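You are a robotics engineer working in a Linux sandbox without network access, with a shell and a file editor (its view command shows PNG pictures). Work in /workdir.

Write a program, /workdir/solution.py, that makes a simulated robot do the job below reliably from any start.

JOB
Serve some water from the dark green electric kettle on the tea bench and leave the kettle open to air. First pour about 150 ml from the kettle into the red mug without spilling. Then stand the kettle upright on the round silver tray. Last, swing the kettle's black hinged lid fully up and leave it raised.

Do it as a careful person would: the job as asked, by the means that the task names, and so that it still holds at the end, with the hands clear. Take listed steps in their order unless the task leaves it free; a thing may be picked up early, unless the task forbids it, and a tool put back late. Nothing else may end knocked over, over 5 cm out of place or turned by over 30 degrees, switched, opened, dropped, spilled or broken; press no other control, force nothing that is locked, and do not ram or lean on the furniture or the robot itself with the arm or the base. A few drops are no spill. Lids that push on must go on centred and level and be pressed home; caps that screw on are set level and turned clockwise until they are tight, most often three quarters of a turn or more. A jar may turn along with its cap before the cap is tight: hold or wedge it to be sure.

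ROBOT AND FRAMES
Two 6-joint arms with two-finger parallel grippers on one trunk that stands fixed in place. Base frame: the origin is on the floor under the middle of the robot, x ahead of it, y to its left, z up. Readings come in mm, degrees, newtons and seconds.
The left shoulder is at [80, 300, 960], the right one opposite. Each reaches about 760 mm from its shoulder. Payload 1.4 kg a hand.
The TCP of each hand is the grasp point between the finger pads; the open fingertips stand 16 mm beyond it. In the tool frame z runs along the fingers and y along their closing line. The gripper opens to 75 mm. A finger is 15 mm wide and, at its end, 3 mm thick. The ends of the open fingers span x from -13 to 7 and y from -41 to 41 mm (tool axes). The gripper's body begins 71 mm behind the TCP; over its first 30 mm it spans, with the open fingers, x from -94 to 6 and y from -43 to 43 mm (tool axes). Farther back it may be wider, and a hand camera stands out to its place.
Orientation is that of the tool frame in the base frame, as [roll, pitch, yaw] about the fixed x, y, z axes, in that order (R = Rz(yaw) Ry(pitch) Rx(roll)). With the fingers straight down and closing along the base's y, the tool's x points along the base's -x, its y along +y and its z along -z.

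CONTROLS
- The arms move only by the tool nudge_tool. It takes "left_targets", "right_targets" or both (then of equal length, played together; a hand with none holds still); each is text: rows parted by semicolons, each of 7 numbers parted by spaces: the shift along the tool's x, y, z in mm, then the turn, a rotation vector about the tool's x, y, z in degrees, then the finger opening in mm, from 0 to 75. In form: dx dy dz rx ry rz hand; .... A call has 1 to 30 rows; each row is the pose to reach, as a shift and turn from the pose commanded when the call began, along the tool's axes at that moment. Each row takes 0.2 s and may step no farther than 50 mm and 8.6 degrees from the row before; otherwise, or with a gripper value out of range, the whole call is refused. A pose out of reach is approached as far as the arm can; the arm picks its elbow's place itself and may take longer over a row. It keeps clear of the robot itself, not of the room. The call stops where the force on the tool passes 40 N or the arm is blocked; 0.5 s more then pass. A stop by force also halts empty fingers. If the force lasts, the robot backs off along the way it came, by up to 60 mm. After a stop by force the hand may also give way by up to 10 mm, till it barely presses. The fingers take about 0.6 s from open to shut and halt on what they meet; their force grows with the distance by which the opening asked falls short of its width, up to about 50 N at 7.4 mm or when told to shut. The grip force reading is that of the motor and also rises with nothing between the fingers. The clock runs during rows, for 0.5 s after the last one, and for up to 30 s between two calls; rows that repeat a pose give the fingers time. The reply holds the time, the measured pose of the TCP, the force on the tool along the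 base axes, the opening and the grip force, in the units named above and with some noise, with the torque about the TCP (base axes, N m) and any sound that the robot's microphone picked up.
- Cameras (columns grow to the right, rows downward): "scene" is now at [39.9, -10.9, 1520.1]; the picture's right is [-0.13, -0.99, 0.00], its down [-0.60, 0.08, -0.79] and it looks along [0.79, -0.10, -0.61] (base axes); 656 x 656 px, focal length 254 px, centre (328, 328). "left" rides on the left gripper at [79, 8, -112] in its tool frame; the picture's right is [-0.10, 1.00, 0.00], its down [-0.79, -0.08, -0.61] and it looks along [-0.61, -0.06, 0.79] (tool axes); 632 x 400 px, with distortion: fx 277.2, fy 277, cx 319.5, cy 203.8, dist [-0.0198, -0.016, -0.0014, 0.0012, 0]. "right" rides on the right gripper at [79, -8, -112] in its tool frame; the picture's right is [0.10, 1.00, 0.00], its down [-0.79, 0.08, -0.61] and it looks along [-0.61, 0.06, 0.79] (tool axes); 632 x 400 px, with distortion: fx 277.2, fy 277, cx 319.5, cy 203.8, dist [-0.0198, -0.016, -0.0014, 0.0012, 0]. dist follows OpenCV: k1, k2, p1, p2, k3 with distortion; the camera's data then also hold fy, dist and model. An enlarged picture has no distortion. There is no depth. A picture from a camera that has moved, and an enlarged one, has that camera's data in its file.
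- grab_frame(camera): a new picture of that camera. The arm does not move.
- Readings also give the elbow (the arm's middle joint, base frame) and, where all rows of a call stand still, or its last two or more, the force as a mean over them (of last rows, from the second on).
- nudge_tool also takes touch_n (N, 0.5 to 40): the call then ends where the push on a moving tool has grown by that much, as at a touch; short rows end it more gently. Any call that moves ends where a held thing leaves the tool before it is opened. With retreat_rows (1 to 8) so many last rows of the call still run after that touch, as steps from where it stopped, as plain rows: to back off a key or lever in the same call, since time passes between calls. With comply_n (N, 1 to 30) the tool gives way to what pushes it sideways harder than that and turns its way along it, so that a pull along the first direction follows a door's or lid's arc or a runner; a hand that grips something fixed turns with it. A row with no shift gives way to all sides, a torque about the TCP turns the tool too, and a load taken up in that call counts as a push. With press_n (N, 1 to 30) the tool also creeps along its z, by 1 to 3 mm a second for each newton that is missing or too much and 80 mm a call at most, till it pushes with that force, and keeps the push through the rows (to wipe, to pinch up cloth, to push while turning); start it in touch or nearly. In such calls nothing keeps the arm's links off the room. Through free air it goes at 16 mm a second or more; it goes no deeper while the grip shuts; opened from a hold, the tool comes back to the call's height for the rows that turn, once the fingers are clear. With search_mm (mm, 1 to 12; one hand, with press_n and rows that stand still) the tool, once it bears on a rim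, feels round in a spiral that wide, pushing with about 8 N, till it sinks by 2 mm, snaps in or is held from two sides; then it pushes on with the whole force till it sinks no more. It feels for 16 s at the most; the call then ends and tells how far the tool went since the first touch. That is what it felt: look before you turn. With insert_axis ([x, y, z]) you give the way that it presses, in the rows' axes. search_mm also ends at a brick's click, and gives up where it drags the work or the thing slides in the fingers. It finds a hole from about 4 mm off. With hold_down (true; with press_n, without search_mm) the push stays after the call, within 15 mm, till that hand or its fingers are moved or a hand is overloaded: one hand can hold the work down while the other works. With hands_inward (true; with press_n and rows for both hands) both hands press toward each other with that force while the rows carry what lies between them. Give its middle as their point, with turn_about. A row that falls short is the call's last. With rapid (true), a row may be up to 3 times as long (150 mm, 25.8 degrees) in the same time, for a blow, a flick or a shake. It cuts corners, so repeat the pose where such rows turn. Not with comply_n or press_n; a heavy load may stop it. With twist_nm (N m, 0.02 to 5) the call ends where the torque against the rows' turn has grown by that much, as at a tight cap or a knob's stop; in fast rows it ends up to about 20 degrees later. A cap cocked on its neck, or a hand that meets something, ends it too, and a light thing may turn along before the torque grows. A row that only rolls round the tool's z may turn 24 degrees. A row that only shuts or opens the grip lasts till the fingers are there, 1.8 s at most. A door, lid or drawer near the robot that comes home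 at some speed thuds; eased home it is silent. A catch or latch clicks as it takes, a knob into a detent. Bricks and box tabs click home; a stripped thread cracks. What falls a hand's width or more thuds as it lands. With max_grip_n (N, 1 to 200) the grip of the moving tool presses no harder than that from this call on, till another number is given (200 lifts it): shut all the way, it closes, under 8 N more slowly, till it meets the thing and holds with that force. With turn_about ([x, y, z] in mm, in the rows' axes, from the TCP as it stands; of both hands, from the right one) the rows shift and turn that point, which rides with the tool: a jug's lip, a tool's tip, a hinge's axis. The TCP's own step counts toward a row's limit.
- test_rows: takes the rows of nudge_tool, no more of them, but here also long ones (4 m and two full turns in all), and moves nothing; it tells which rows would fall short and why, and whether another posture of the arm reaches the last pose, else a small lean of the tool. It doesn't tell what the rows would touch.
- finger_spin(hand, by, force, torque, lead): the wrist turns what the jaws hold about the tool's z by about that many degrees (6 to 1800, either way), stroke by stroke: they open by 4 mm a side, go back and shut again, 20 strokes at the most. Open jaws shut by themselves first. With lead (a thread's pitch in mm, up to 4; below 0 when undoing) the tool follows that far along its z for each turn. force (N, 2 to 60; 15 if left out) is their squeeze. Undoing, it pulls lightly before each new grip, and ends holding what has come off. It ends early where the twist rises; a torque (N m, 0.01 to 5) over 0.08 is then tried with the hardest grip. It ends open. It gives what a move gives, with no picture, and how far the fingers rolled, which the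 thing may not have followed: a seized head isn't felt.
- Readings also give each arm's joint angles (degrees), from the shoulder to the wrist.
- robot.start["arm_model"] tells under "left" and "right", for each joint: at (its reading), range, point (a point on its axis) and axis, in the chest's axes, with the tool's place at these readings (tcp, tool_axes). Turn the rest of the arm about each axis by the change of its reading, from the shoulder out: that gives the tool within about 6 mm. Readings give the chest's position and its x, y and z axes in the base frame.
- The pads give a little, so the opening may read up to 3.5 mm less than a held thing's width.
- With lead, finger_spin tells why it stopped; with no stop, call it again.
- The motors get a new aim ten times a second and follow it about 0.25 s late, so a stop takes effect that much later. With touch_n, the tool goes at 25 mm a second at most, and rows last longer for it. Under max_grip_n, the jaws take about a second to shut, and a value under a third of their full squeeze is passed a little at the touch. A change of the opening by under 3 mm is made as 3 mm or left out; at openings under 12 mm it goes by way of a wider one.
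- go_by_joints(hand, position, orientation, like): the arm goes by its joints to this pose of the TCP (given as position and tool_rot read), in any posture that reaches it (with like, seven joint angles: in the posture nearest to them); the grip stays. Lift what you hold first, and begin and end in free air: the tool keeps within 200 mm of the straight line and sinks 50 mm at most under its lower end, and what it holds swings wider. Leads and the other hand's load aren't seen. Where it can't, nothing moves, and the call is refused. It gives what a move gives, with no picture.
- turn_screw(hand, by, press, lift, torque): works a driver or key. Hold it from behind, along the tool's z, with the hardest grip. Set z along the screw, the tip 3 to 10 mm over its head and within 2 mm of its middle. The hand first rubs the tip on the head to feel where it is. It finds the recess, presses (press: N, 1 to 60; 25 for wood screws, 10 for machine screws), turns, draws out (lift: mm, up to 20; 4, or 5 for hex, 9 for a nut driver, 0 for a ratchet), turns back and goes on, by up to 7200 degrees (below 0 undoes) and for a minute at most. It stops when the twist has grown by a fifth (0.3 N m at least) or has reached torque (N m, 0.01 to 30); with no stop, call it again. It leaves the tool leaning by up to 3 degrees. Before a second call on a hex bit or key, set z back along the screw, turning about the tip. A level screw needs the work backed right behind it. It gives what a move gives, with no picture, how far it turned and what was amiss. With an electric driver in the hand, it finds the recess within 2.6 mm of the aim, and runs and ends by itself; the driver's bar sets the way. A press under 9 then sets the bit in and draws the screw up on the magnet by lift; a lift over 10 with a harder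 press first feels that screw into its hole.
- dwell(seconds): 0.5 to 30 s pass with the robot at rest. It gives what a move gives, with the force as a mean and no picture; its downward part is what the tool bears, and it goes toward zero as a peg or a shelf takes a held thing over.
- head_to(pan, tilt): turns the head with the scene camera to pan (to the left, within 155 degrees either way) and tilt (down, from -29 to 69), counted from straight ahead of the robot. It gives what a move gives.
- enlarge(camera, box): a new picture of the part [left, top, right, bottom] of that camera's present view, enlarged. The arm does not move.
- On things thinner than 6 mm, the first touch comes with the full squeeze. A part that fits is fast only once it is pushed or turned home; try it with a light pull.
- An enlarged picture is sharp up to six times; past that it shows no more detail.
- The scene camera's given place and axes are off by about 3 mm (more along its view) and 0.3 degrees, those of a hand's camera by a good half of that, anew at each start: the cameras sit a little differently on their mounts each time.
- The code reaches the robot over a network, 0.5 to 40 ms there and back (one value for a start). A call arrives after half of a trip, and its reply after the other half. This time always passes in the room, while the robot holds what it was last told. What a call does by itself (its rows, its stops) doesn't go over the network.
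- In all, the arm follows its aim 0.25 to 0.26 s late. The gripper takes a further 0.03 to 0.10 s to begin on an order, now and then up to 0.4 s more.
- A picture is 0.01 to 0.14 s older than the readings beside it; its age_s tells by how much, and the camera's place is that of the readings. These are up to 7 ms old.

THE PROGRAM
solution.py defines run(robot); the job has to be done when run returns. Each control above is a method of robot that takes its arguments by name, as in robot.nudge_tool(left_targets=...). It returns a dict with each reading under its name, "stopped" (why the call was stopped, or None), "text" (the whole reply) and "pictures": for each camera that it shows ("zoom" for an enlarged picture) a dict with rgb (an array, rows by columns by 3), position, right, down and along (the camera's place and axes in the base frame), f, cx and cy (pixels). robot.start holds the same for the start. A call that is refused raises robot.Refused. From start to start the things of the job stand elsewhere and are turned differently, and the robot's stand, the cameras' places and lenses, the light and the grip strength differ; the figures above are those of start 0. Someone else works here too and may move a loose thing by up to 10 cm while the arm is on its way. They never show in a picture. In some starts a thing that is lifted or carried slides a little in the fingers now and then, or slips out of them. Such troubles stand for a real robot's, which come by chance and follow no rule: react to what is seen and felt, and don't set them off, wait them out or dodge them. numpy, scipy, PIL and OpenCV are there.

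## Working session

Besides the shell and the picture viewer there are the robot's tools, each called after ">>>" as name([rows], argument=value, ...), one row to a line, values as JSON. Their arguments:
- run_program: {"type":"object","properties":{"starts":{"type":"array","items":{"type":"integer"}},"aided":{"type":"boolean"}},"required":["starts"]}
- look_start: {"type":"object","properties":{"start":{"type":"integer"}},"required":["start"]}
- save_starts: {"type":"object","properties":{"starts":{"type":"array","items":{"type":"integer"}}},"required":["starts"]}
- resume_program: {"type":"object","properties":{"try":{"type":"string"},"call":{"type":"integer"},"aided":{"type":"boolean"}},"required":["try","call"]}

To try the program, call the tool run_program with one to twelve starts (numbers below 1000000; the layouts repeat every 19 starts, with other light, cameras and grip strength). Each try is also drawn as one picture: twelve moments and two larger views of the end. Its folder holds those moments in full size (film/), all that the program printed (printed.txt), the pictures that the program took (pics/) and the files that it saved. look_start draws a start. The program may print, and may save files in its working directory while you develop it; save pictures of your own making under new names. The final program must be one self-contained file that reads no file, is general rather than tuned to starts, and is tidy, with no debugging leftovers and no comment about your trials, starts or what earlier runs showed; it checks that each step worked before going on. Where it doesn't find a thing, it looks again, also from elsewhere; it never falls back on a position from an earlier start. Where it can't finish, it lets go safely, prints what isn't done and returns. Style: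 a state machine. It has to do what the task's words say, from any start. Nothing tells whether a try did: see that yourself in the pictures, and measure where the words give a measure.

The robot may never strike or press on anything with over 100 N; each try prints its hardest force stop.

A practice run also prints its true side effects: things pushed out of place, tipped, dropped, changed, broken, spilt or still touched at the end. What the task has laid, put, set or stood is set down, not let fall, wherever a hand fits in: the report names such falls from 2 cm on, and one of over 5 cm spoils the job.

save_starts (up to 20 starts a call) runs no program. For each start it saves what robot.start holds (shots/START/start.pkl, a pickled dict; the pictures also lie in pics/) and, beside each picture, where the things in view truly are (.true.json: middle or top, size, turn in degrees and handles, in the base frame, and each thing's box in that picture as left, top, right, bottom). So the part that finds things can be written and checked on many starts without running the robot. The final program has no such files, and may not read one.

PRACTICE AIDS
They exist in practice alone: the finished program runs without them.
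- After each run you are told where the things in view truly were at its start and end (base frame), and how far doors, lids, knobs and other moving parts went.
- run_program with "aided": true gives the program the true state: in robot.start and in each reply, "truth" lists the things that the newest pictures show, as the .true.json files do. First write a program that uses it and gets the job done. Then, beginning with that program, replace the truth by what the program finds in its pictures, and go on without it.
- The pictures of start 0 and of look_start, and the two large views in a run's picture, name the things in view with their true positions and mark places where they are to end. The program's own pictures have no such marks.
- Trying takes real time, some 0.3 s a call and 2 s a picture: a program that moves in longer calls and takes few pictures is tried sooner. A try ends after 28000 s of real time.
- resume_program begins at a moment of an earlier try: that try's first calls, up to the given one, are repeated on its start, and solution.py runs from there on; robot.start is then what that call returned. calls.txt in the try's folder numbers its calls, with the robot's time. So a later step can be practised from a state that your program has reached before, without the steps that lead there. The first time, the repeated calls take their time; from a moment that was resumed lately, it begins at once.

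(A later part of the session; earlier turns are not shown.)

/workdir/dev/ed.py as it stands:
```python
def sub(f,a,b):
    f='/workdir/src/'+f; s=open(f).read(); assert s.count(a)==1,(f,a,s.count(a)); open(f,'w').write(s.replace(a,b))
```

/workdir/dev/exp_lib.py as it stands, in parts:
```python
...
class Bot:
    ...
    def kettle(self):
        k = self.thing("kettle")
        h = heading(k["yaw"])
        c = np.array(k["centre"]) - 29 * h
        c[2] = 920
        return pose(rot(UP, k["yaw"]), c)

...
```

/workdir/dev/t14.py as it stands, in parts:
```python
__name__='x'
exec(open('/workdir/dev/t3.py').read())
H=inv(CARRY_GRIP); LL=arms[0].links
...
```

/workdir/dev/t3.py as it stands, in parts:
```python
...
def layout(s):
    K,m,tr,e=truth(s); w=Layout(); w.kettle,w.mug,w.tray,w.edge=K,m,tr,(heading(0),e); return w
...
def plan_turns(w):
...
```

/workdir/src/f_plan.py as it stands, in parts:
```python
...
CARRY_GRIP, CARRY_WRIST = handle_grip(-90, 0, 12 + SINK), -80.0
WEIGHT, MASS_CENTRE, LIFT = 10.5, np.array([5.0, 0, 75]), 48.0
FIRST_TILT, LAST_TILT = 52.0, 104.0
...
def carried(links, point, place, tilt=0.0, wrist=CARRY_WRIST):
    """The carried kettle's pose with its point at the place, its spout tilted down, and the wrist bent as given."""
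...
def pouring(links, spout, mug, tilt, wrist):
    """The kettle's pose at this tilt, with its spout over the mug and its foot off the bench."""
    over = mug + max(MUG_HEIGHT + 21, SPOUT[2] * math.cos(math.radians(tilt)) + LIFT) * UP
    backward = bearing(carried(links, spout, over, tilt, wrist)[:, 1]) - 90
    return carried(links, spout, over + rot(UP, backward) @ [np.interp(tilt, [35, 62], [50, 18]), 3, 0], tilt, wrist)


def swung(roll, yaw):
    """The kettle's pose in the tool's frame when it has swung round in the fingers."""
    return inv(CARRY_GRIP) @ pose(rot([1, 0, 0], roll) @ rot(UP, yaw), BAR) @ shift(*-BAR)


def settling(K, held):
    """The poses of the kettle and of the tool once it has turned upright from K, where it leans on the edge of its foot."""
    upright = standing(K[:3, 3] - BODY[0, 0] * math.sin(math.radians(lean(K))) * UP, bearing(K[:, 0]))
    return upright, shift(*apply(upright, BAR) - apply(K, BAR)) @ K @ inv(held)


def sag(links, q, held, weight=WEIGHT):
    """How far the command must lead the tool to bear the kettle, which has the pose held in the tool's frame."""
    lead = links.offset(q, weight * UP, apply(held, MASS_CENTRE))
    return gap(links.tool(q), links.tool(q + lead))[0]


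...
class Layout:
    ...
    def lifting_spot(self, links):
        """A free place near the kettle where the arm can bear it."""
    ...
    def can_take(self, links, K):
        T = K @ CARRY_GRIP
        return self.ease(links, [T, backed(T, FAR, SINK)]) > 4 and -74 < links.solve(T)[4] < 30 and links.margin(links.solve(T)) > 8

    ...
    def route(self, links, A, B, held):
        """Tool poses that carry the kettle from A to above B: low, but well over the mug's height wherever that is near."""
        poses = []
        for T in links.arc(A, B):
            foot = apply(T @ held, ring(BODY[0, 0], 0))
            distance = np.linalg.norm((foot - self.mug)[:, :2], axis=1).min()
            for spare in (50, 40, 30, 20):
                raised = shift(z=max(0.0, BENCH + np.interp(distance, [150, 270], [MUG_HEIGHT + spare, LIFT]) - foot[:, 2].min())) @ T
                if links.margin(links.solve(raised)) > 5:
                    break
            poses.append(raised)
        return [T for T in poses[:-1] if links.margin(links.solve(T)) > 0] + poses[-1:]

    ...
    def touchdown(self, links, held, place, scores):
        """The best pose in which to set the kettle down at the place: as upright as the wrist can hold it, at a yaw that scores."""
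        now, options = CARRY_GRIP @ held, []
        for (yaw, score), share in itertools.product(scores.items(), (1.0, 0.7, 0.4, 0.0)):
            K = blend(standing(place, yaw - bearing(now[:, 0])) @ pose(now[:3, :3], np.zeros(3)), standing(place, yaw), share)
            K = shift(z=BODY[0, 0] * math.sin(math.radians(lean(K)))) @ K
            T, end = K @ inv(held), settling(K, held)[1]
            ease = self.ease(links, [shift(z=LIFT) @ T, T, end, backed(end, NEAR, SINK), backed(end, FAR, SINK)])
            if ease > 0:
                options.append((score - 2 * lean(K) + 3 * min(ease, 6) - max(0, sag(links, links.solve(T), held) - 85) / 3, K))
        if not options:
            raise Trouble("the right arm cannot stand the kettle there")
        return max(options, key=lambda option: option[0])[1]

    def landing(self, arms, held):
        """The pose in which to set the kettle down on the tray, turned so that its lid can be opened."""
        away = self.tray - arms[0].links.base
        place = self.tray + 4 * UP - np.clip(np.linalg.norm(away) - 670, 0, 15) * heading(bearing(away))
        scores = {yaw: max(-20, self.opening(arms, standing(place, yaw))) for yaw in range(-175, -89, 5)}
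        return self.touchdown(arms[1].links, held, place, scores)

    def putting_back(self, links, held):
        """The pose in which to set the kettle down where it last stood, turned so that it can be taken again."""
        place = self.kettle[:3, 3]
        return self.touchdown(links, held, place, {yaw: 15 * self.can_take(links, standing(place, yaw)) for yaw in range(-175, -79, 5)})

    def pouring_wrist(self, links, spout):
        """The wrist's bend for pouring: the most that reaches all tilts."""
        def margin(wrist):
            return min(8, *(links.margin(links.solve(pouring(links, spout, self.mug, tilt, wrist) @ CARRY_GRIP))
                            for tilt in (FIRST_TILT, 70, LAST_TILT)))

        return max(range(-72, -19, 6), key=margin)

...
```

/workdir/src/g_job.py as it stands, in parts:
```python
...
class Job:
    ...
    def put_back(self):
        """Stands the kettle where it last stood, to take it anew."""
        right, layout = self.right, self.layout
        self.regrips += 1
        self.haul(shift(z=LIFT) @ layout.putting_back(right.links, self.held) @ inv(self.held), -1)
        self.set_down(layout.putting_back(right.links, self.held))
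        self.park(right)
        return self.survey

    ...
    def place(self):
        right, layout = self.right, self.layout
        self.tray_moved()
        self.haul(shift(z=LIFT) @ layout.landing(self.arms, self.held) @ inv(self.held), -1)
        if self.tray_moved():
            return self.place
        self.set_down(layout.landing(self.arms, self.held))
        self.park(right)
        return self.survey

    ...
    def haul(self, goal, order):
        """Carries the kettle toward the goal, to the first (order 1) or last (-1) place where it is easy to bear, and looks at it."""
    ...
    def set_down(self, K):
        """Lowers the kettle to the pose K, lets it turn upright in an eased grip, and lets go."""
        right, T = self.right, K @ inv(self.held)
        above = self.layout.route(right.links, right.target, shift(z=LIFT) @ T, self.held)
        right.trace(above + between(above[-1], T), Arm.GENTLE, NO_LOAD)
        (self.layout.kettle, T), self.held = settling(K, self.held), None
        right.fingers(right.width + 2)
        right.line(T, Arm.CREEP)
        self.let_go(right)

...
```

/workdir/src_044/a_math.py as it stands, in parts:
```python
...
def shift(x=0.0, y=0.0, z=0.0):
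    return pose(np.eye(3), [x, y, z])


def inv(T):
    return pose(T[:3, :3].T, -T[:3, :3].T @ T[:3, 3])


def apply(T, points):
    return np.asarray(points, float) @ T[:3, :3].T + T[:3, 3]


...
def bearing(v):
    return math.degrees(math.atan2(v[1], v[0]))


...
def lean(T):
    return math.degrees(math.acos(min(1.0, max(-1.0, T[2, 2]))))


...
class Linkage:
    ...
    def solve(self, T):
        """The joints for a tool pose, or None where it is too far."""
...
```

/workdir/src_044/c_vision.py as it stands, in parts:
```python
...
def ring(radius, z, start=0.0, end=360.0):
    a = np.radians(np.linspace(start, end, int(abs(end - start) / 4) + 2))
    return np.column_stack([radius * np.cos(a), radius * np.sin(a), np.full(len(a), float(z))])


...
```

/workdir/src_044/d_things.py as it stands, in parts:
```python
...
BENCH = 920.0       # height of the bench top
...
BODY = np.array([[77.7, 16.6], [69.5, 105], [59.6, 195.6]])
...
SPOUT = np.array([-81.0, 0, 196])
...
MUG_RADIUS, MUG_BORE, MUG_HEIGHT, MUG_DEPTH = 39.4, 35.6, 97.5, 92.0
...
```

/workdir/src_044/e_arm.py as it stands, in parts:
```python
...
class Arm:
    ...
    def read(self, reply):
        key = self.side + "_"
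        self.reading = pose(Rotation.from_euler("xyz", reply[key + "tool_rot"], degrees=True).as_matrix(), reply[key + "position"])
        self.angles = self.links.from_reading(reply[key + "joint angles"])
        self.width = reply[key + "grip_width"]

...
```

```bash
cd /workdir && cat src/a_math.py src/y_dev.py; cat build.sh
```

```text
import itertools
import math
from functools import partial

import cv2
import numpy as np
from scipy.optimize import least_squares
from scipy.spatial.distance import cdist
from scipy.spatial.transform import Rotation

# ---------------------------------------------------------------- geometry (mm, degrees, newtons)

UP = np.array([0.0, 0.0, 1.0])
NOTHING = np.zeros((0, 4))


def rot(axis, degrees):
    x, y, z = np.asarray(axis, float) / np.linalg.norm(axis)
    cross = np.array([[0, -z, y], [z, 0, -x], [-y, x, 0]])
    angle = math.radians(degrees)
    return np.eye(3) + math.sin(angle) * cross + (1 - math.cos(angle)) * cross @ cross


def rotvec(R):
    return np.degrees(Rotation.from_matrix(R).as_rotvec())


def pose(R, p):
    T = np.eye(4)
    T[:3, :3], T[:3, 3] = R, p
    return T


def shift(x=0.0, y=0.0, z=0.0):
    return pose(np.eye(3), [x, y, z])


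def inv(T):
    return pose(T[:3, :3].T, -T[:3, :3].T @ T[:3, 3])


def apply(T, points):
    return np.asarray(points, float) @ T[:3, :3].T + T[:3, 3]


def heading(degrees):
    return np.array([math.cos(math.radians(degrees)), math.sin(math.radians(degrees)), 0.0])


def bearing(v):
    return math.degrees(math.atan2(v[1], v[0]))


def wrap(degrees):
    return (degrees + 180.0) % 360.0 - 180.0


def standing(p, yaw):
    return pose(rot(UP, yaw), p)


def lean(T):
    return math.degrees(math.acos(min(1.0, max(-1.0, T[2, 2]))))


def blend(A, B, s):
    turn = Rotation.from_matrix(A[:3, :3].T @ B[:3, :3]).as_rotvec()
    return pose(A[:3, :3] @ Rotation.from_rotvec(turn * s).as_matrix(), A[:3, 3] * (1 - s) + B[:3, 3] * s)


def gap(A, B):
    cosine = (np.trace(A[:3, :3].T @ B[:3, :3]) - 1) / 2
    return np.linalg.norm(A[:3, 3] - B[:3, 3]), math.degrees(math.acos(min(1.0, max(-1.0, cosine))))


def between(A, B, step=15.0, turn=4.0):
    """Poses from just after A up to B."""
    far, angle = gap(A, B)
    n = max(1, math.ceil(far / step), math.ceil(angle / turn))
    return [blend(A, B, (i + 1) / n) for i in range(n)]


def placed(T, balls):
    """Balls, as rows of centre and radius, moved by T."""
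    return np.column_stack([apply(T, balls[:, :3]), balls[:, 3]])


def room(A, B):
    """The least gap between two sets of balls."""
    return (cdist(A[:, :3], B[:, :3]) - A[:, 3:] - B[:, 3]).min()


def sight_gaps(eye, points, balls):
    """The gap that each point's line of sight leaves to the nearest ball."""
    sight, centres = points - eye, balls[:, :3] - eye
    s = np.clip(sight @ centres.T / (sight ** 2).sum(1, keepdims=True), 0, 1)
    return (np.linalg.norm(s[..., None] * sight[:, None] - centres, axis=2) - balls[:, 3]).min(1, initial=np.inf)


def hand_axes(yaw, pitch):
    """Tool axes with the fingers along the heading yaw, pitched down, and closing horizontally."""
    return rot(UP, yaw) @ rot([0, 1, 0], pitch + 90)


class Linkage:
    """One arm's kinematics. Joints: bearing, shoulder, elbow, wrist pitch, wrist yaw, roll."""

    ROOT, UPPER, FORE, BEND, LINK, HAND, OFFSET = 20.0, 264.0, 252.3, 13.76, 74.0, 166.3, 44.0
    LOW = np.array([-148.0, -88, 2, -88, -88, -118])
    HIGH = np.array([148.0, 118, 175, 88, 88, 118])
    STIFFNESS = np.array([80.0, 80, 80, 10, 10, 10])      # N m per radian
    FINGER = np.array([[0.0, 1, 10, 9], [-4, 4, -5, 13], [-9, 8, -23, 18], [-14, 12, -43, 24], [-55, 0, -52, 32]])
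    PALM = np.array([[-15.0, 40, -74, 26], [-15, -40, -74, 26], [-18, 0, -82, 38], [-62, 0, -85, 48],
                     [-44, 0, -130, 42], [-44, 0, -172, 42], [-85, 0, -166, 42]])
    CAMERA = np.array([[42.0, 0, -110, 22], [74, 0, -118, 24], [97, 0, -127, 19]])

    def __init__(self, side):
        self.sign = 1.0 if side == "left" else -1.0
        self.base = np.array([60.0, 300.0 * self.sign, 960.0])

    def from_reading(self, a):
        return np.array([-self.sign * a[0], a[1], a[3], a[4], self.sign * (a[5] - 90), -self.sign * a[6]])

    def chain(self, q):
        """A point on each joint's axis, each axis, and the tool's pose."""
        out, left = heading(q[0]), heading(q[0] + 90)

        def along(a):
            return out * math.sin(math.radians(a)) + UP * math.cos(math.radians(a))

        shoulder = self.base + self.ROOT * out
        elbow = shoulder + self.UPPER * along(q[1])
        fore = elbow + self.FORE * along(q[1] + q[2] - self.BEND)
        link, under = along(q[1] + q[2] + q[3]), along(q[1] + q[2] + q[3] + 90)
        wrist = fore + self.LINK * link
        c, s = math.cos(math.radians(q[4])), math.sin(math.radians(q[4]))
        z, side = c * link + s * left, c * left - s * link
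        c, s = math.cos(math.radians(q[5])), math.sin(math.radians(q[5]))
        x, y = c * under + s * side, c * side - s * under
        tool = pose(np.column_stack([x, y, z]), wrist + self.HAND * z + self.OFFSET * x)
        return np.array([self.base, shoulder, elbow, fore, wrist, wrist]), np.array([UP, left, left, left, -under, z]), tool

    def tool(self, q):
        return self.chain(q)[2]

    def solve(self, T):
        """The joints for a tool pose, or None where it is too far."""
        x, z = T[:3, 0], T[:3, 2]
        w = T[:3, 3] - self.HAND * z - self.OFFSET * x - self.base
        out, left = heading(bearing(w)), heading(bearing(w) + 90)
        sine = max(-1.0, min(1.0, z @ left))
        a = math.atan2(z @ out, z[2])
        if a < -math.pi / 2:
            a += 2 * math.pi
        link, under = out * math.sin(a) + UP * math.cos(a), out * math.cos(a) - UP * math.sin(a)
        side = math.sqrt(1 - sine * sine) * left - sine * link
        r, h = w @ out - self.ROOT - self.LINK * math.sin(a), w[2] - self.LINK * math.cos(a)
        c = (r * r + h * h - self.UPPER ** 2 - self.FORE ** 2) / (2 * self.UPPER * self.FORE)
        if abs(c) > 1:
            return None
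        e = math.acos(c)
        shoulder = math.degrees(math.atan2(r, h) - math.atan2(self.FORE * math.sin(e), self.UPPER + self.FORE * c))
        elbow = math.degrees(e) + self.BEND
        return np.array([bearing(w), shoulder, elbow, math.degrees(a) - shoulder - elbow,
                         math.degrees(math.asin(sine)), math.degrees(math.atan2(x @ side, x @ under))])

    def margin(self, q):
        """Degrees left to the nearest joint limit or to the stretched elbow."""
        if q is None:
            return -99.0
        return float(min((q - self.LOW).min(), (self.HIGH - q).min(), q[2] - self.BEND - 12))

    def offset(self, q, force, point, couple=(0, 0, 0)):
        """How far beyond q the soft joints must be aimed for the tool to exert a force at a point of its own, and a couple."""
        origins, axes, tool = self.chain(q)
        torque = ((np.cross(apply(tool, point) - origins, force) / 1000 + couple) * axes).sum(1)
        return np.degrees(torque / self.STIFFNESS)

    def balls(self, q, opening):
        """The arm as balls; the camera's come last."""
        origins, _, tool = self.chain(q)
        finger = self.FINGER + [0, opening / 2, 0, 0]
        s = np.linspace(0, 1, 6)[:, None]
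        links = np.vstack([origins[1] + s[3:] * (origins[2] - origins[1]), origins[2] + s[1:] * (origins[3] - origins[2])])
        return np.vstack([np.column_stack([links, np.full(len(links), 42.0)]),
                          placed(tool, np.vstack([finger, finger * [1, -1, 1, 1], self.PALM, self.CAMERA]))])

    def arc(self, A, B):
        """Poses from A to B that swing about the arm's root and so keep the wrist's attitude."""
        a, b = (standing(self.base, self.solve(T)[0]) for T in (A, B))
        return [blend(a, b, s) @ blend(inv(a) @ A, inv(b) @ B, s) for s in np.linspace(0, 1, len(between(A, B)) + 1)[1:]]

import pickle, inspect, time, traceback
np.set_printoptions(precision=1, suppress=True, linewidth=220)
MODEL = {"kettle c": (29, 0, 98), "kettle h": (122.6, 0, 113), "kettle lid c": (1, 0.5, 199), "kettle lid h": (-15, 0, 222),
         "kettle lid p": (59.3, 0, 199), "ax": (59.3, 100, 199), "kettle switch c": (53, -96.7, 22), "kettle switch h": (56, -101, 26), "kettle switch p": (34.2, -63, 22)}
D = {"n": 0, "calls": 0, "clock": 0, "fits": 0}

def thing(name):
    t = [x for x in D.get("truth") or [] if x["name"] == name and "centre" in x]
    return t[0] if t else None

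def true_kettle():
    p = {}
    for x in D.get("truth") or []:
        if x["name"].startswith("kettle") and "centre" in x:
            p[x["name"] + " c"] = x["centre"]
            p[x["name"] + " h"] = x["handles"][0]
            if "pivot" in x:
                p[x["name"] + " p"] = x["pivot"]
            if x["name"] == "kettle lid":
                p["ax"] = np.array(x["pivot"]) + 100 * np.array(x["axis"])
                if abs(x["now"]) > 1:
                    del p["kettle lid c"], p["kettle lid h"]
    if len(p) < 4:
        return None
    A = np.array([MODEL[k] for k in p], float)
    B = np.array([p[k] for k in p], float)
    R = Rotation.align_vectors(B - B.mean(0), A - A.mean(0))[0].as_matrix()
    return pose(R, B.mean(0) - R @ A.mean(0))

def true_mug():
    m = thing("mug")
    return None if m is None else np.array(m["centre"]) - 19.5 * heading(m["yaw"]) - 49 * UP

def say(*a):
    print("%4d %5.1f" % (D["calls"], D["clock"]), *a, file=LOG, flush=True)

def kdesc():
    K = true_kettle()
    if K is None: return ""
    lid = thing("kettle lid")
    return "trueK %s yaw %.0f lean %.1f lid %s" % (K[:3, 3], bearing(K[:, 0]), lean(K), lid and lid["now"])

class Spy:
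    def __init__(self, robot):
        self.r, self.start, self.Refused = robot, robot.start, robot.Refused
        D["truth"] = robot.start.get("truth")
    def __getattr__(self, name):
        def call(**k):
            D["calls"] += 1
            r = getattr(self.r, name)(**k)
            D["clock"] = r.get("clock", D["clock"])
            if r.get("truth"):
                names = {x["name"] for x in r["truth"]}
                D["truth"] = r["truth"] + [x for x in D["truth"] if x["name"] not in names and not x["name"].startswith("kettle")]
            if r.get("heard"): say("heard", r["heard"])
            if r.get("stopped"): say("STOPPED", r["stopped"])
            D["reply"] = r
            if "left_finger_force" in r: D["force"] = {s: r[s + "_finger_force"] for s in ("left", "right")}
            return r
        return call

_View_init = View.__init__
def _vi(self, picture, balls):
    _View_init(self, picture, balls); self.rgb, self.call = picture["rgb"], D["calls"]; self.png = cv2.imencode(".png", np.asarray(picture["rgb"]))[1]
View.__init__ = _vi

def overlay(view, model, T):
    im = getattr(view, "im", None)
    if im is None: im = view.im = (255 * (np.asarray(view.rgb) / 255.) ** 0.75).astype(np.uint8)[:, :, ::-1].copy()
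    off = np.linspace(-3, 3, 25)
    rows, peaks = view.edges(model, T, off)
    if len(rows):
        for (u, v), o in zip(view.project(apply(T, rows[:, :3])), (peaks @ np.exp(-0.5 * (off / 0.6) ** 2)) > 0.15):
            cv2.circle(im, (int(round(u * 4)), int(round(v * 4))), 4, (0, 255, 255) if o else (255, 0, 255), -1, cv2.LINE_AA, 2)
    cv2.imwrite("fit_%03d.jpg" % view.call, im)

_fit = fit
def fit(*a, **k):
    r = _fit(*a, **k); D.setdefault("last", []).append(r); return r

_best_fit = best_fit
def best_fit(view, model, guesses, *a, **k):
    D["last"] = []
    T = _best_fit(view, model, guesses, *a, **k)
    ev, share, B = max(D["last"], key=lambda r: r[0]); found, total = round(100 * share), 100
    name = getattr(model, "__name__", "kettle_model")[:-6]
    extra = ""
    if name == "kettle" and true_kettle() is not None:
        E = inv(true_kettle()) @ B
        extra = "vs true %s %s" % (apply(B, BAR) - apply(true_kettle(), BAR), rotvec(E[:3, :3]))
    if name == "mug" and true_mug() is not None:
        extra = "vs true %s" % (B[:3, 3] - true_mug())
    say("  fit", inspect.stack()[1].function, name, "%d/%d ev%.0f" % (found, total, ev), "FAIL" if T is None else "", B[:3, 3], "moved %.0f/%.1f" % gap(guesses[0], B), extra)
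    if name != "body": overlay(view, model, B)
    D.setdefault("dump", []).append(dict(call=view.call, who=inspect.stack()[1].function, name=name, lid=getattr(model, "keywords", {}).get("lid", 0), guesses=guesses, a=a, T=B, found=found, total=total,
        K=true_kettle(), mug=true_mug(), tray=thing("serving tray") and thing("serving tray")["centre"], frame=view.frame.copy(), f=view.f, centre=view.centre, balls=view.balls, png=view.png))
    return T
_water_in = water_in
def water_in(view, mug):
    r = _water_in(view, mug); j = D["job"]
    K, m = true_kettle(), true_mug()
    say("  WATER tilt %.1f" % j.tipping, np.array(r), "" if K is None or m is None else "lean %.1f spout %s" % (lean(K), rot(UP, -bearing(-K[:, 0] + K[:, 2])) @ (apply(K, SPOUT) - m)),
        "err", j.right.pose[:3, 3] - j.right.target[:3, 3])
    return r

_kettle_near = kettle_near
def kettle_near(view, place, lids):
    T = _kettle_near(view, place, lids); K = true_kettle()
    say("  NEAR", "None" if T is None else T[:3, 3], "" if T is None or K is None else "vs true %s %s" % ((T - K)[:3, 3], rotvec((inv(K) @ T)[:3, :3])), T is not None and len(lids) > 1 and "lid %d" % lid_angle(view, T))
    if T is not None: overlay(view, partial(kettle_model, lid=lid_angle(view, T)), T)
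    return T

def traced_call(cls, name, after=None):
    f = getattr(cls, name)
    def g(self, *a, **k):
        if after is None: say("==", name, kdesc()); checkpoint(self, name)
        r = f(self, *a, **k)
        if after: after(self, *a)
        return r
    g.__name__ = name
    setattr(cls, name, g)

def armdesc(arm):
    return "%s pos %s err %s dq %s lag %.0f w %.1f F %.0f load %s" % (arm.side, arm.pose[:3, 3], arm.pose[:3, 3] - arm.target[:3, 3], arm.joints - arm.goal, gap(arm.reading, arm.command)[0], arm.width, D.get("force", {}).get(arm.side, 0), arm.load[:3])

for name in "prepare survey turn take put_back carry aim pour place unlatch swing recover give_up".split():
    if hasattr(Job, name): traced_call(Job, name)
traced_call(Arm, "follow", lambda arm, *a: say("    mv", armdesc(arm), kdesc() if arm in D["job"].engaged else ""))
traced_call(Arm, "fingers", lambda arm, o: say("  fingers", o, armdesc(arm), kdesc()))
traced_call(Arm, "correct", lambda arm, *e: say("  correct", arm.side, "bias", arm.bias))

def flat(o):
    if isinstance(o, View): return ("View", {k: getattr(o, k) for k in ("frame", "f", "centre", "size", "balls")})
    return o

def checkpoint(job, name):
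    own = lambda o, *skip: {k: flat(v) for k, v in vars(o).items() if k not in ("robot", "links", "arms", "prepare") + skip}
    D["ckpt"].append(pickle.dumps(dict(state=name, call=D["calls"], truth=D.get("truth"), job=own(job, "left", "right", "head", "layout", "engaged"), engaged={a.side: d for a, d in job.engaged.items()},
        left=own(job.left), right=own(job.right), head=own(job.head), layout=own(job.layout))))

def restored(robot):
    import base64
    c = pickle.loads(base64.b64decode(RESUME))
    def make(cls, d, **more):
        o = cls.__new__(cls)
        for k, v in d.items(): setattr(o, k, make(View, v[1]) if isinstance(v, tuple) and isinstance(v[0], str) and v[0] == "View" else v)
        vars(o).update(more); return o
    arms = tuple(make(Arm, c[s], robot=robot, links=Linkage(s)) for s in ("left", "right"))
    job = make(Job, c["job"], robot=robot, arms=arms, left=arms[0], right=arms[1], head=make(Head, c["head"], robot=robot, arms=arms), layout=make(Layout, c["layout"]),
               engaged={a: dict(c["engaged"])[a.side] for a in arms if a.side in c["engaged"]})
    D["calls"] = c["call"]; D["truth"] = D["truth"] or c["truth"]
    job.prepare = getattr(job, globals().get("RESUME_STATE") or c["state"])
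    return job

def run(robot):
    global LOG
    LOG = open("log.txt", "w")
    D.update(calls=0, clock=0, dump=[], ckpt=[])
    job = D["job"] = restored(Spy(robot)) if "RESUME" in globals() else Job(Spy(robot))
    try:
        job.run()
    except SystemExit:
        pass
    except Exception:
        traceback.print_exc(file=LOG); print("CRASH", traceback.format_exc()[-300:])
    say("end", kdesc())
    pickle.dump(D.get("dump"), open("dump.pkl", "wb"))
    pickle.dump(D["ckpt"], open("ckpt.pkl", "wb"))

_nudge = nudge
def nudge(robot, plans, **o):
    try:
        _nudge(robot, plans, **o)
    finally:
        if len(plans) > 1: say("  TUG", *[armdesc(a) for a in plans], kdesc())

Job.swings = Job.regrips = 0
_lih = Job.lid_in_hand
def lid_in_hand(self, e):
    r = _lih(self, e); say("  LID seen", r, kdesc()); return r
Job.lid_in_hand = lid_in_hand

_ko = Job.kettle_over
def kettle_over(self, view, mug, expected):
    D["last"] = []
    try:
        T = _ko(self, view, mug, expected)
    finally:
        L = D["last"]; w = max(L[1:], key=lambda r: r[0])
        say("  fit pour kettle %d/100 ev%.0f wide %.2f ev%.0f" % (100 * L[0][1], L[0][0], w[1], w[0]))
    overlay(view, kettle_model, T)
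    D["dump"].append(dict(call=view.call, who="pour", name="kettle", guesses=[expected], T=T, K=true_kettle(), mug=true_mug(), frame=view.frame.copy(), f=view.f, centre=view.centre, balls=view.balls, png=view.png))
    return T
Job.kettle_over = kettle_over
#!/bin/bash
cd /workdir; cat src/a_math.py src/c_vision.py src/d_things.py src/e_arm.py src/f_plan.py src/g_job.py > solution.py
for f in "$@"; do cat $f >> solution.py; done; python3 -m py_compile solution.py
```

```bash
cd /workdir && cat dev/ed.py dev/t3.py && python3 - <<'E'
exec(open('dev/ed.py').read())
sub('f_plan.py','''            for spare in (50, 40, 30, 20):
                raised = shift(z=max(0.0, BENCH + np.interp(distance, [150, 270], [MUG_HEIGHT + spare, LIFT]) - foot[:, 2].min())) @ T
''','''            rise = BENCH + np.interp(distance, [150, 270], [MUG_HEIGHT, 0]) - foot[:, 2].min()
            for spare in (52, 42, 32, 22):
                raised = shift(z=max(0.0, rise + spare)) @ T
''')
sub('f_plan.py','[shift(z=LIFT) @ T, T, end,','[shift(z=22) @ T, T, end,')
sub('f_plan.py','15 * self.can_take','5 * self.can_take')
sub('g_job.py','self.haul(shift(z=LIFT) @ layout.putting_back','self.haul(layout.putting_back')
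sub('g_job.py','self.haul(shift(z=LIFT) @ layout.landing','self.haul(layout.landing')
sub('g_job.py','right.target, shift(z=LIFT) @ T, self.held)','right.target, T, self.held)')
E
./build.sh
cat > /tmp/a2.py <<'E'
import sys; sys.argv=['x']
exec(open('/workdir/dev/t3.py').read())
for s in range(19):
    w=layout(s); plan_turns(w); spot=w.lifting_spot(RL); w.kettle=carried(RL,np.zeros(3),spot); H=inv(CARRY_GRIP)
    wr=w.pouring_wrist(RL,SPOUT); B=pouring(RL,SPOUT,w.mug,FIRST_TILT,wr)@CARRY_GRIP
    R=w.route(RL,w.kettle@CARRY_GRIP,B,H); Q=[RL.solve(T) for T in R]
    foot=lambda T,H=H:apply(T@H,ring(BODY[0,0],0))
    o='%2d m%2d sag %3d/%2d clr %3d'%(s,min(map(RL.margin,Q)),max(sag(RL,q,H) for q in Q),sag(RL,Q[-1],H),foot(R[-1])[:,2].min()-BENCH)
    K=w.landing(arms,H); R=w.route(RL,B,K@CARRY_GRIP,H); Q=[RL.solve(T) for T in R]
    o+=' | m%2d sag %3d/%2d clr %3d y%d'%(min(map(RL.margin,Q)),max(sag(RL,q,H,9) for q in Q),min(sag(RL,q,H,9) for q in Q),foot(R[-1])[:,2].min()-BENCH,bearing(K[:,0]))
    for a in (-20,-37):
        h=swung(a,a)
        for f in (lambda:w.putting_back(RL,h),lambda:w.landing(arms,h)):
            try:
                K=f(); R=w.route(RL,B,K@inv(h),h); o+=' [y%d l%d s%d t%d m%d c%d]'%(bearing(K[:,0]),lean(K),sag(RL,RL.solve(K@inv(h)),h),w.can_take(RL,settling(K,h)[0]),RL.margin(RL.solve(R[-1])),foot(R[-1],h)[:,2].min()-BENCH)
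            except Trouble as e: o+=' [FAIL]'
    print(o)
E
python3 /tmp/a2.py
```

```text
def sub(f,a,b):
    f='/workdir/src/'+f; s=open(f).read(); assert s.count(a)==1,(f,a,s.count(a)); open(f,'w').write(s.replace(a,b))
__name__='x'
exec(open('/workdir/dev/t1.py').read())
class Rb: start=pickle.load(open('shots/0/start.pkl','rb'))
arms=[Arm(Rb,'left'),Arm(Rb,'right')]; RL=arms[1].links
def layout(s):
    K,m,tr,e=truth(s); w=Layout(); w.kettle,w.mug,w.tray,w.edge=K,m,tr,(heading(0),e); return w
def desc(G): return '(%d,%d)'%(round(wrap(bearing(G[:,2])-180)),round(-math.degrees(math.asin(G[2,2]))))
def plan_turns(w):
    o=''
    for i in range(4):
        if w.can_take(RL,w.kettle): break
        arm,G,path=w.turning(arms); w.kettle=path[-1]
        o+=' %s%s->%s %d'%(arm.side[0],desc(G),w.kettle[:2,3].round(),bearing(w.kettle[:,0]))
    else: o+=' FAIL'
    spot=w.lifting_spot(RL); K=carried(RL,np.zeros(3),spot); path=w.slide_to(K)
    return o+' | take wr %d spot %s sag %d ease %d'%(RL.solve(w.kettle@CARRY_GRIP)[4],spot[:2].round(),sag(RL,RL.solve(K@CARRY_GRIP),inv(CARRY_GRIP)),w.ease(RL,[T@CARRY_GRIP for T in path]))
if len(sys.argv)>1 and sys.argv[1]=='a':
  for s in range(19):
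    w=layout(s); t=time.time(); o=plan_turns(w)+' %.1fs || '%(time.time()-t)
    for wr in (-84,-76):
        K=carried(RL,np.zeros(3),w.tray+4*UP,wrist=wr); q=RL.solve(K@CARRY_GRIP); sc,h,k=w.opening(arms,K)
        o+=' [%d m%d s%d: %d %s %d]'%(wr,RL.margin(q),sag(RL,q,inv(CARRY_GRIP)),sc,desc(h),-math.degrees(math.asin(k[2,2])))
    print(s,o)
 0 m 8 sag  80/44 clr 120 | m16 sag  80/39 clr 149 y-125 [y-120 l12 s110 t0 m33 c52] [y-135 l12 s103 t0 m41 c149] [y-135 l36 s112 t0 m30 c52] [y-150 l36 s105 t0 m38 c149]
 1 m 8 sag  78/38 clr 120 | m16 sag  81/34 clr 117 y-119 [y-110 l12 s105 t0 m31 c52] [y-130 l12 s105 t0 m36 c117] [y-119 l36 s115 t0 m35 c52] [y-145 l36 s106 t0 m34 c115]
 2 m 8 sag  86/52 clr 120 | m22 sag  82/46 clr 149 y-125 [y-120 l12 s111 t0 m29 c52] [y-135 l12 s105 t0 m36 c149] [y-129 l36 s121 t0 m33 c52] [y-150 l36 s107 t0 m34 c147]
 3 m 5 sag  95/78 clr 120 | m24 sag  89/67 clr 149 y-119 [y-120 l12 s114 t0 m23 c52] [y-135 l12 s106 t0 m28 c149] [y-124 l36 s130 t0 m8 c22] [y-145 l36 s116 t0 m7 c139]
 4 m 8 sag  77/40 clr 120 | m16 sag  81/36 clr 149 y-119 [y-110 l12 s104 t0 m31 c52] [y-130 l12 s105 t0 m36 c149] [y-119 l36 s115 t0 m35 c52] [y-145 l36 s106 t0 m34 c149]
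 5 m 8 sag  75/36 clr 120 | m16 sag  82/32 clr 135 y-115 [y-110 l12 s103 t0 m32 c52] [y-125 l12 s105 t0 m44 c135] [y-119 l36 s114 t0 m36 c52] [y-140 l36 s106 t0 m41 c133]
 6 m 8 sag  79/34 clr 120 | m16 sag  83/30 clr 133 y-110 [y-105 l12 s104 t0 m29 c52] [y-120 l12 s106 t0 m40 c133] [y-115 l36 s115 t0 m33 c52] [y-135 l36 s108 t0 m37 c132]
 7 m 8 sag  86/42 clr 120 | m16 sag  89/37 clr 137 y-125 [y-120 l12 s111 t0 m28 c52] [y-140 l12 s107 t0 m27 c137] [y-129 l36 s121 t0 m30 c52] [y-150 l36 s116 t0 m12 c126]
 8 m 8 sag  75/33 clr 120 | m16 sag  82/30 clr 149 y-115 [y-110 l12 s105 t0 m33 c52] [y-125 l12 s105 t0 m45 c149] [y-124 l36 s107 t0 m30 c52] [y-140 l36 s106 t0 m42 c149]
 9 m 8 sag  85/35 clr 120 | m16 sag  79/31 clr 144 y-105 [y-110 l12 s109 t0 m27 c52] [y-115 l12 s102 t0 m42 c144] [y-119 l36 s118 t0 m31 c52] [y-124 l36 s111 t0 m47 c142]
10 m 8 sag  77/39 clr 120 | m16 sag  85/34 clr 136 y-125 [y-115 l12 s108 t0 m34 c52] [y-135 l12 s110 t0 m38 c136] [y-129 l36 s110 t0 m31 c52] [y-150 l36 s111 t0 m35 c135]
11 m 8 sag  75/37 clr 120 | m16 sag  78/33 clr 107 y-125 [y-100 l12 s124 t1 m44 c52] [y-135 l12 s101 t0 m36 c107] [y-124 l36 s111 t0 m35 c52] [y-145 l36 s111 t0 m40 c106]
12 m 8 sag  81/52 clr 120 | m22 sag  82/46 clr 112 y-130 [y-120 l12 s111 t0 m33 c52] [y-140 l12 s106 t0 m36 c112] [y-135 l36 s113 t0 m31 c52] [y-155 l36 s108 t0 m33 c108]
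13 m 8 sag  74/36 clr 120 | m16 sag  80/32 clr 144 y-110 [y-110 l12 s105 t0 m34 c52] [y-120 l12 s104 t0 m50 c143] [y-124 l36 s107 t0 m32 c52] [y-129 l36 s111 t0 m55 c140]
14 m 8 sag  74/28 clr 120 | m16 sag  75/25 clr 149 y-110 [y-95 l12 s117 t0 m42 c52] [y-115 l12 s107 t0 m52 c149] [y-115 l36 s111 t0 m35 c52] [y-124 l36 s113 t0 m56 c149]
15 m 8 sag  77/35 clr 120 | m16 sag  81/31 clr 148 y-119 [y-110 l12 s106 t0 m31 c52] [y-130 l12 s105 t0 m36 c148] [y-119 l36 s116 t0 m36 c52] [y-145 l36 s106 t0 m34 c147]
16 m 8 sag  78/37 clr 120 | m16 sag  81/33 clr 127 y-119 [y-110 l12 s105 t0 m31 c52] [y-130 l12 s105 t0 m36 c126] [y-119 l36 s115 t0 m35 c52] [y-145 l36 s106 t0 m34 c125]
17 m 8 sag  74/33 clr 120 | m16 sag  79/29 clr 149 y-115 [y-95 l12 s119 t1 m43 c52] [y-125 l12 s102 t0 m39 c149] [y-115 l36 s113 t0 m36 c52] [y-135 l36 s112 t0 m44 c149]
18 m 8 sag  94/40 clr 120 | m16 sag  86/35 clr  83 y-119 [y-120 l12 s114 t0 m23 c52] [y-130 l12 s112 t0 m34 c83] [y-124 l36 s130 t0 m7 c22] [y-145 l36 s113 t0 m32 c82]
```

```bash
cd /workdir && ./build.sh src/y_dev.py && cat sm lg
```

```text
#!/usr/bin/env python3
import sys,re,glob
for pat in sys.argv[1:]:
  for r in sorted(glob.glob('/workdir/runs/'+pat+'*')):
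    try: L=open(r+'/log.txt').read().splitlines()
    except OSError: continue
    st=[l.split()[3][:4] for l in L if ' == ' in l and 'survey' not in l and 'prepare' not in l]
    fits=[(int(m[2])/max(1,int(m[3])),l.split()[0],m[1]) for l in L for m in [re.search(r'fit (\w+) \w+ (\d+)/(\d+)',l)] if m]
    w=[l for l in L if 'WATER' in l]
    sp=[list(map(float,re.search(r'spout \[([^]]*)\]',l)[1].split())) for l in w if 'spout' in l and float(re.search(r'tilt ([\d.]+)',l)[1])>60]
    ext=' '.join('%d..%d'%(min(c),max(c)) for c in zip(*sp))
    print(r.split('/')[-1],'L%d'%(int(r.split('start')[-1])%19),' '.join(st),'| pours',len(w),w and re.search(r'tilt [\d.]+',w[-1])[0],ext,'| tugs',sum('TUG' in l for l in L),'| minfit %.2f@%s %s'%min(fits),'|',re.sub(r' +',' ',L[-1]))
#!/bin/bash
# lg RUN [pattern] : short log
grep -v "  mv \|fit mug_in\|fit pour\|kettle_near body\|correct" /workdir/runs/$1/log.txt | grep -E "${2:-.}" | sed -E 's/ +/ /g; s/\[ /[/g; s/dq \[[^]]*\]//; s/load \[[^]]*\]//' | cut -c1-${3:-170}
```

>>> run_program(starts=[128,131,132,117], aided=true)

```text
start 128: the program ran to its end; ended at 320 s after 197 calls; force stops 0; side effects: none; picture: runs/046_start128/film.png
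truly, at the start (base frame, mm): kettle middle [432.0, 187.0, 1018.0], turned -95.0 degrees; mug middle [411.0, -333.0, 969.0], turned -108.0 degrees; serving tray top [422.0, -88.0, 922.0], turned 5.0 degrees; kettle lid middle [435.0, 215.0, 1119.0], turned to -0.0 degrees (shut 0.0, open 82.0); kettle switch middle [334.0, 171.0, 942.0], turned to -0.0 degrees (shut 0.0, open 14.0); saucer middle [620.0, 280.0, 928.0], turned -115.0 degrees; tokens drawer middle [478.0, -330.0, 764.0], slid to 0.0 (shut 0.0, open 336.0); tea glass middle [610.0, -380.0, 966.0], turned 150.0 degrees; spoons drawer middle [478.0, 121.0, 764.0], slid to 0.0 (shut 0.0, open 336.0); gas knob middle [637.0, 610.0, 962.0], turned to 0.0 degrees (shut 0.0, open 160.0); serving tray middle [422.0, -88.0, 930.0], turned 5.0 degrees; coffee pot middle [693.0, 388.0, 972.0], turned -65.0 degrees
truly, at the end (base frame, mm): kettle middle [413.0, -122.0, 1022.0], turned -102.0 degrees; mug middle [411.0, -333.0, 969.0], turned -108.0 degrees; serving tray top [422.0, -88.0, 922.0], turned 5.0 degrees; kettle lid middle [409.0, -143.0, 1180.0], turned to 81.9 degrees (shut 0.0, open 82.0); kettle switch middle [314.0, -125.0, 946.0], turned to 0.0 degrees (shut 0.0, open 14.0); tea glass middle [610.0, -380.0, 966.0], turned 150.0 degrees
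truly, parts that move: kettle lid turns from 0 (shut) to 82 (open) degrees: -0 at the start, -0 to 82 on the way, 81.9 at the end; kettle switch turns from 0 (shut) to 14 (open) degrees: -0 at the start, -0 to -0 on the way, 0 at the end; tokens drawer slides from 0 (shut) to 336 (open) mm: 0 at the start, 0 to 0 on the way, 0 at the end; spoons drawer slides from 0 (shut) to 336 (open) mm: 0 at the start, 0 to 0 on the way, 0 at the end; gas knob turns from 0 (shut) to 160 (open) degrees: 0 at the start, 0 to 0 on the way, 0 at the end; coffee plate dial turns from 0 (shut) to 160 (open) degrees: 0 at the start, 0 to 0 on the way, 0 at the end; coffee plunger slides from 0 (shut) to 12 (open) mm: -0 at the start, -0 to -0 on the way, -0 at the end
Done: about 153 ml poured.

start 131: the program ran to its end; ended at 387 s after 234 calls; force stops 0; side effects: none; picture: runs/046_start131/film.png
truly, at the start (base frame, mm): kettle middle [407.0, 226.0, 1018.0], turned 169.0 degrees; mug middle [473.0, -260.0, 969.0], turned 104.0 degrees; serving tray top [500.0, -60.0, 922.0], turned 0.0 degrees; kettle lid middle [435.0, 220.0, 1119.0], turned to -0.0 degrees (shut 0.0, open 82.0); kettle switch middle [403.0, 326.0, 942.0], turned to -0.0 degrees (shut 0.0, open 14.0); saucer middle [620.0, 280.0, 928.0], turned -115.0 degrees; tokens drawer middle [478.0, -330.0, 764.0], slid to 0.0 (shut 0.0, open 336.0); tea glass middle [610.0, -380.0, 966.0], turned 150.0 degrees; spoons drawer middle [478.0, 121.0, 764.0], slid to 0.0 (shut 0.0, open 336.0); gas knob middle [637.0, 610.0, 962.0], turned to 0.0 degrees (shut 0.0, open 160.0); coffee pot middle [693.0, 388.0, 972.0], turned -65.0 degrees
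truly, at the end (base frame, mm): kettle middle [489.0, -82.0, 1022.0], turned -113.0 degrees; mug middle [473.0, -260.0, 969.0], turned 104.0 degrees; serving tray top [500.0, -60.0, 922.0], turned 0.0 degrees; kettle lid middle [481.0, -102.0, 1180.0], turned to 82.0 degrees (shut 0.0, open 82.0)
truly, parts that move: kettle lid turns from 0 (shut) to 82 (open) degrees: -0 at the start, -0 to 82 on the way, 82 at the end; kettle switch turns from 0 (shut) to 14 (open) degrees: -0 at the start, -0 to -0 on the way, 0 at the end; tokens drawer slides from 0 (shut) to 336 (open) mm: 0 at the start, 0 to 0 on the way, 0 at the end; spoons drawer slides from 0 (shut) to 336 (open) mm: 0 at the start, 0 to 0 on the way, 0 at the end; gas knob turns from 0 (shut) to 160 (open) degrees: 0 at the start, 0 to 0 on the way, 0 at the end; tea plunger slides from 0 (shut) to 12 (open) mm: -0 at the start, -0 to -0 on the way, -0 at the end; sugar plunger slides from 0 (shut) to 12 (open) mm: -0 at the start, -0 to -0 on the way, -0 at the end; coffee plunger slides from 0 (shut) to 12 (open) mm: -0 at the start, -0 to -0 on the way, -0 at the end
Done: about 150 ml poured.

start 132: the program ran to its end; ended at 402 s after 242 calls; force stops 0; side effects: none; picture: runs/046_start132/film.png
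truly, at the start (base frame, mm): kettle middle [539.0, 240.0, 1018.0], turned 164.0 degrees; mug middle [575.0, -323.0, 969.0], turned -8.0 degrees; serving tray top [597.0, -14.0, 922.0], turned 171.0 degrees; kettle lid middle [566.0, 231.0, 1119.0], turned to -0.0 degrees (shut 0.0, open 82.0); kettle switch middle [542.0, 339.0, 942.0], turned to -0.0 degrees (shut 0.0, open 14.0); tokens drawer middle [628.0, -330.0, 764.0], slid to 0.0 (shut 0.0, open 336.0); spoons drawer middle [628.0, 121.0, 764.0], slid to 0.0 (shut 0.0, open 336.0); serving tray middle [597.0, -14.0, 930.0], turned 171.0 degrees; saucer middle [770.0, 280.0, 928.0], turned -115.0 degrees
truly, at the end (base frame, mm): kettle middle [580.0, -37.0, 1022.0], turned -118.0 degrees; mug middle [575.0, -323.0, 969.0], turned -8.0 degrees; kettle lid middle [571.0, -57.0, 1180.0], turned to 81.7 degrees (shut 0.0, open 82.0)
truly, parts that move: kettle lid turns from 0 (shut) to 82 (open) degrees: -0 at the start, -0 to 82 on the way, 81.7 at the end; kettle switch turns from 0 (shut) to 14 (open) degrees: -0 at the start, -0 to -0 on the way, 0 at the end; tokens drawer slides from 0 (shut) to 336 (open) mm: 0 at the start, 0 to 0 on the way, 0 at the end; spoons drawer slides from 0 (shut) to 336 (open) mm: 0 at the start, 0 to 0 on the way, 0 at the end; coffee plate dial turns from 0 (shut) to 160 (open) degrees: 0 at the start, 0 to 0 on the way, 0 at the end; coffee plunger slides from 0 (shut) to 12 (open) mm: -0 at the start, -0 to -0 on the way, -0 at the end; sugar plunger slides from 0 (shut) to 12 (open) mm: -0 at the start, -0 to -0 on the way, -0 at the end
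Done: about 146 ml poured.

start 117: the program ran to its end; ended at 341 s after 209 calls; force stops 0; side effects: none; picture: runs/046_start117/film.png
truly, at the start (base frame, mm): kettle middle [595.0, 215.0, 1018.0], turned -179.0 degrees; mug middle [638.0, -206.0, 969.0], turned -165.0 degrees; serving tray top [611.0, -8.0, 922.0], turned 88.0 degrees; kettle lid middle [623.0, 214.0, 1119.0], turned to -0.0 degrees (shut 0.0, open 82.0); kettle switch middle [569.0, 311.0, 942.0], turned to -0.0 degrees (shut 0.0, open 14.0); tokens drawer middle [628.0, -230.0, 764.0], slid to 0.0 (shut 0.0, open 336.0); spoons drawer middle [628.0, 221.0, 764.0], slid to 0.0 (shut 0.0, open 336.0); serving tray middle [611.0, -8.0, 930.0], turned 88.0 degrees
truly, at the end (base frame, mm): kettle middle [600.0, -38.0, 1022.0], turned -121.0 degrees; mug middle [638.0, -206.0, 969.0], turned -165.0 degrees; serving tray top [611.0, -8.0, 922.0], turned 88.0 degrees; kettle lid middle [590.0, -57.0, 1180.0], turned to 81.9 degrees (shut 0.0, open 82.0)
truly, parts that move: kettle lid turns from 0 (shut) to 82 (open) degrees: -0 at the start, -0 to 82 on the way, 81.9 at the end; kettle switch turns from 0 (shut) to 14 (open) degrees: -0 at the start, -0 to -0 on the way, 0 at the end; tokens drawer slides from 0 (shut) to 336 (open) mm: 0 at the start, 0 to 0 on the way, 0 at the end; spoons drawer slides from 0 (shut) to 336 (open) mm: 0 at the start, 0 to 0 on the way, 0 at the end; mill crank turns from 0 (shut) to 360 (open) degrees: -0 at the start, -0 to -0 on the way, -0 at the end; tea plunger slides from 0 (shut) to 12 (open) mm: -0 at the start, -0 to -0 on the way, -0 at the end; sugar plunger slides from 0 (shut) to 12 (open) mm: -0 at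 the start, -0 to -0 on the way, -0 at the end; coffee plunger slides from 0 (shut) to 12 (open) mm: -0 at the start, -0 to -0 on the way, -0 at the end
Done: about 150 ml poured.
```

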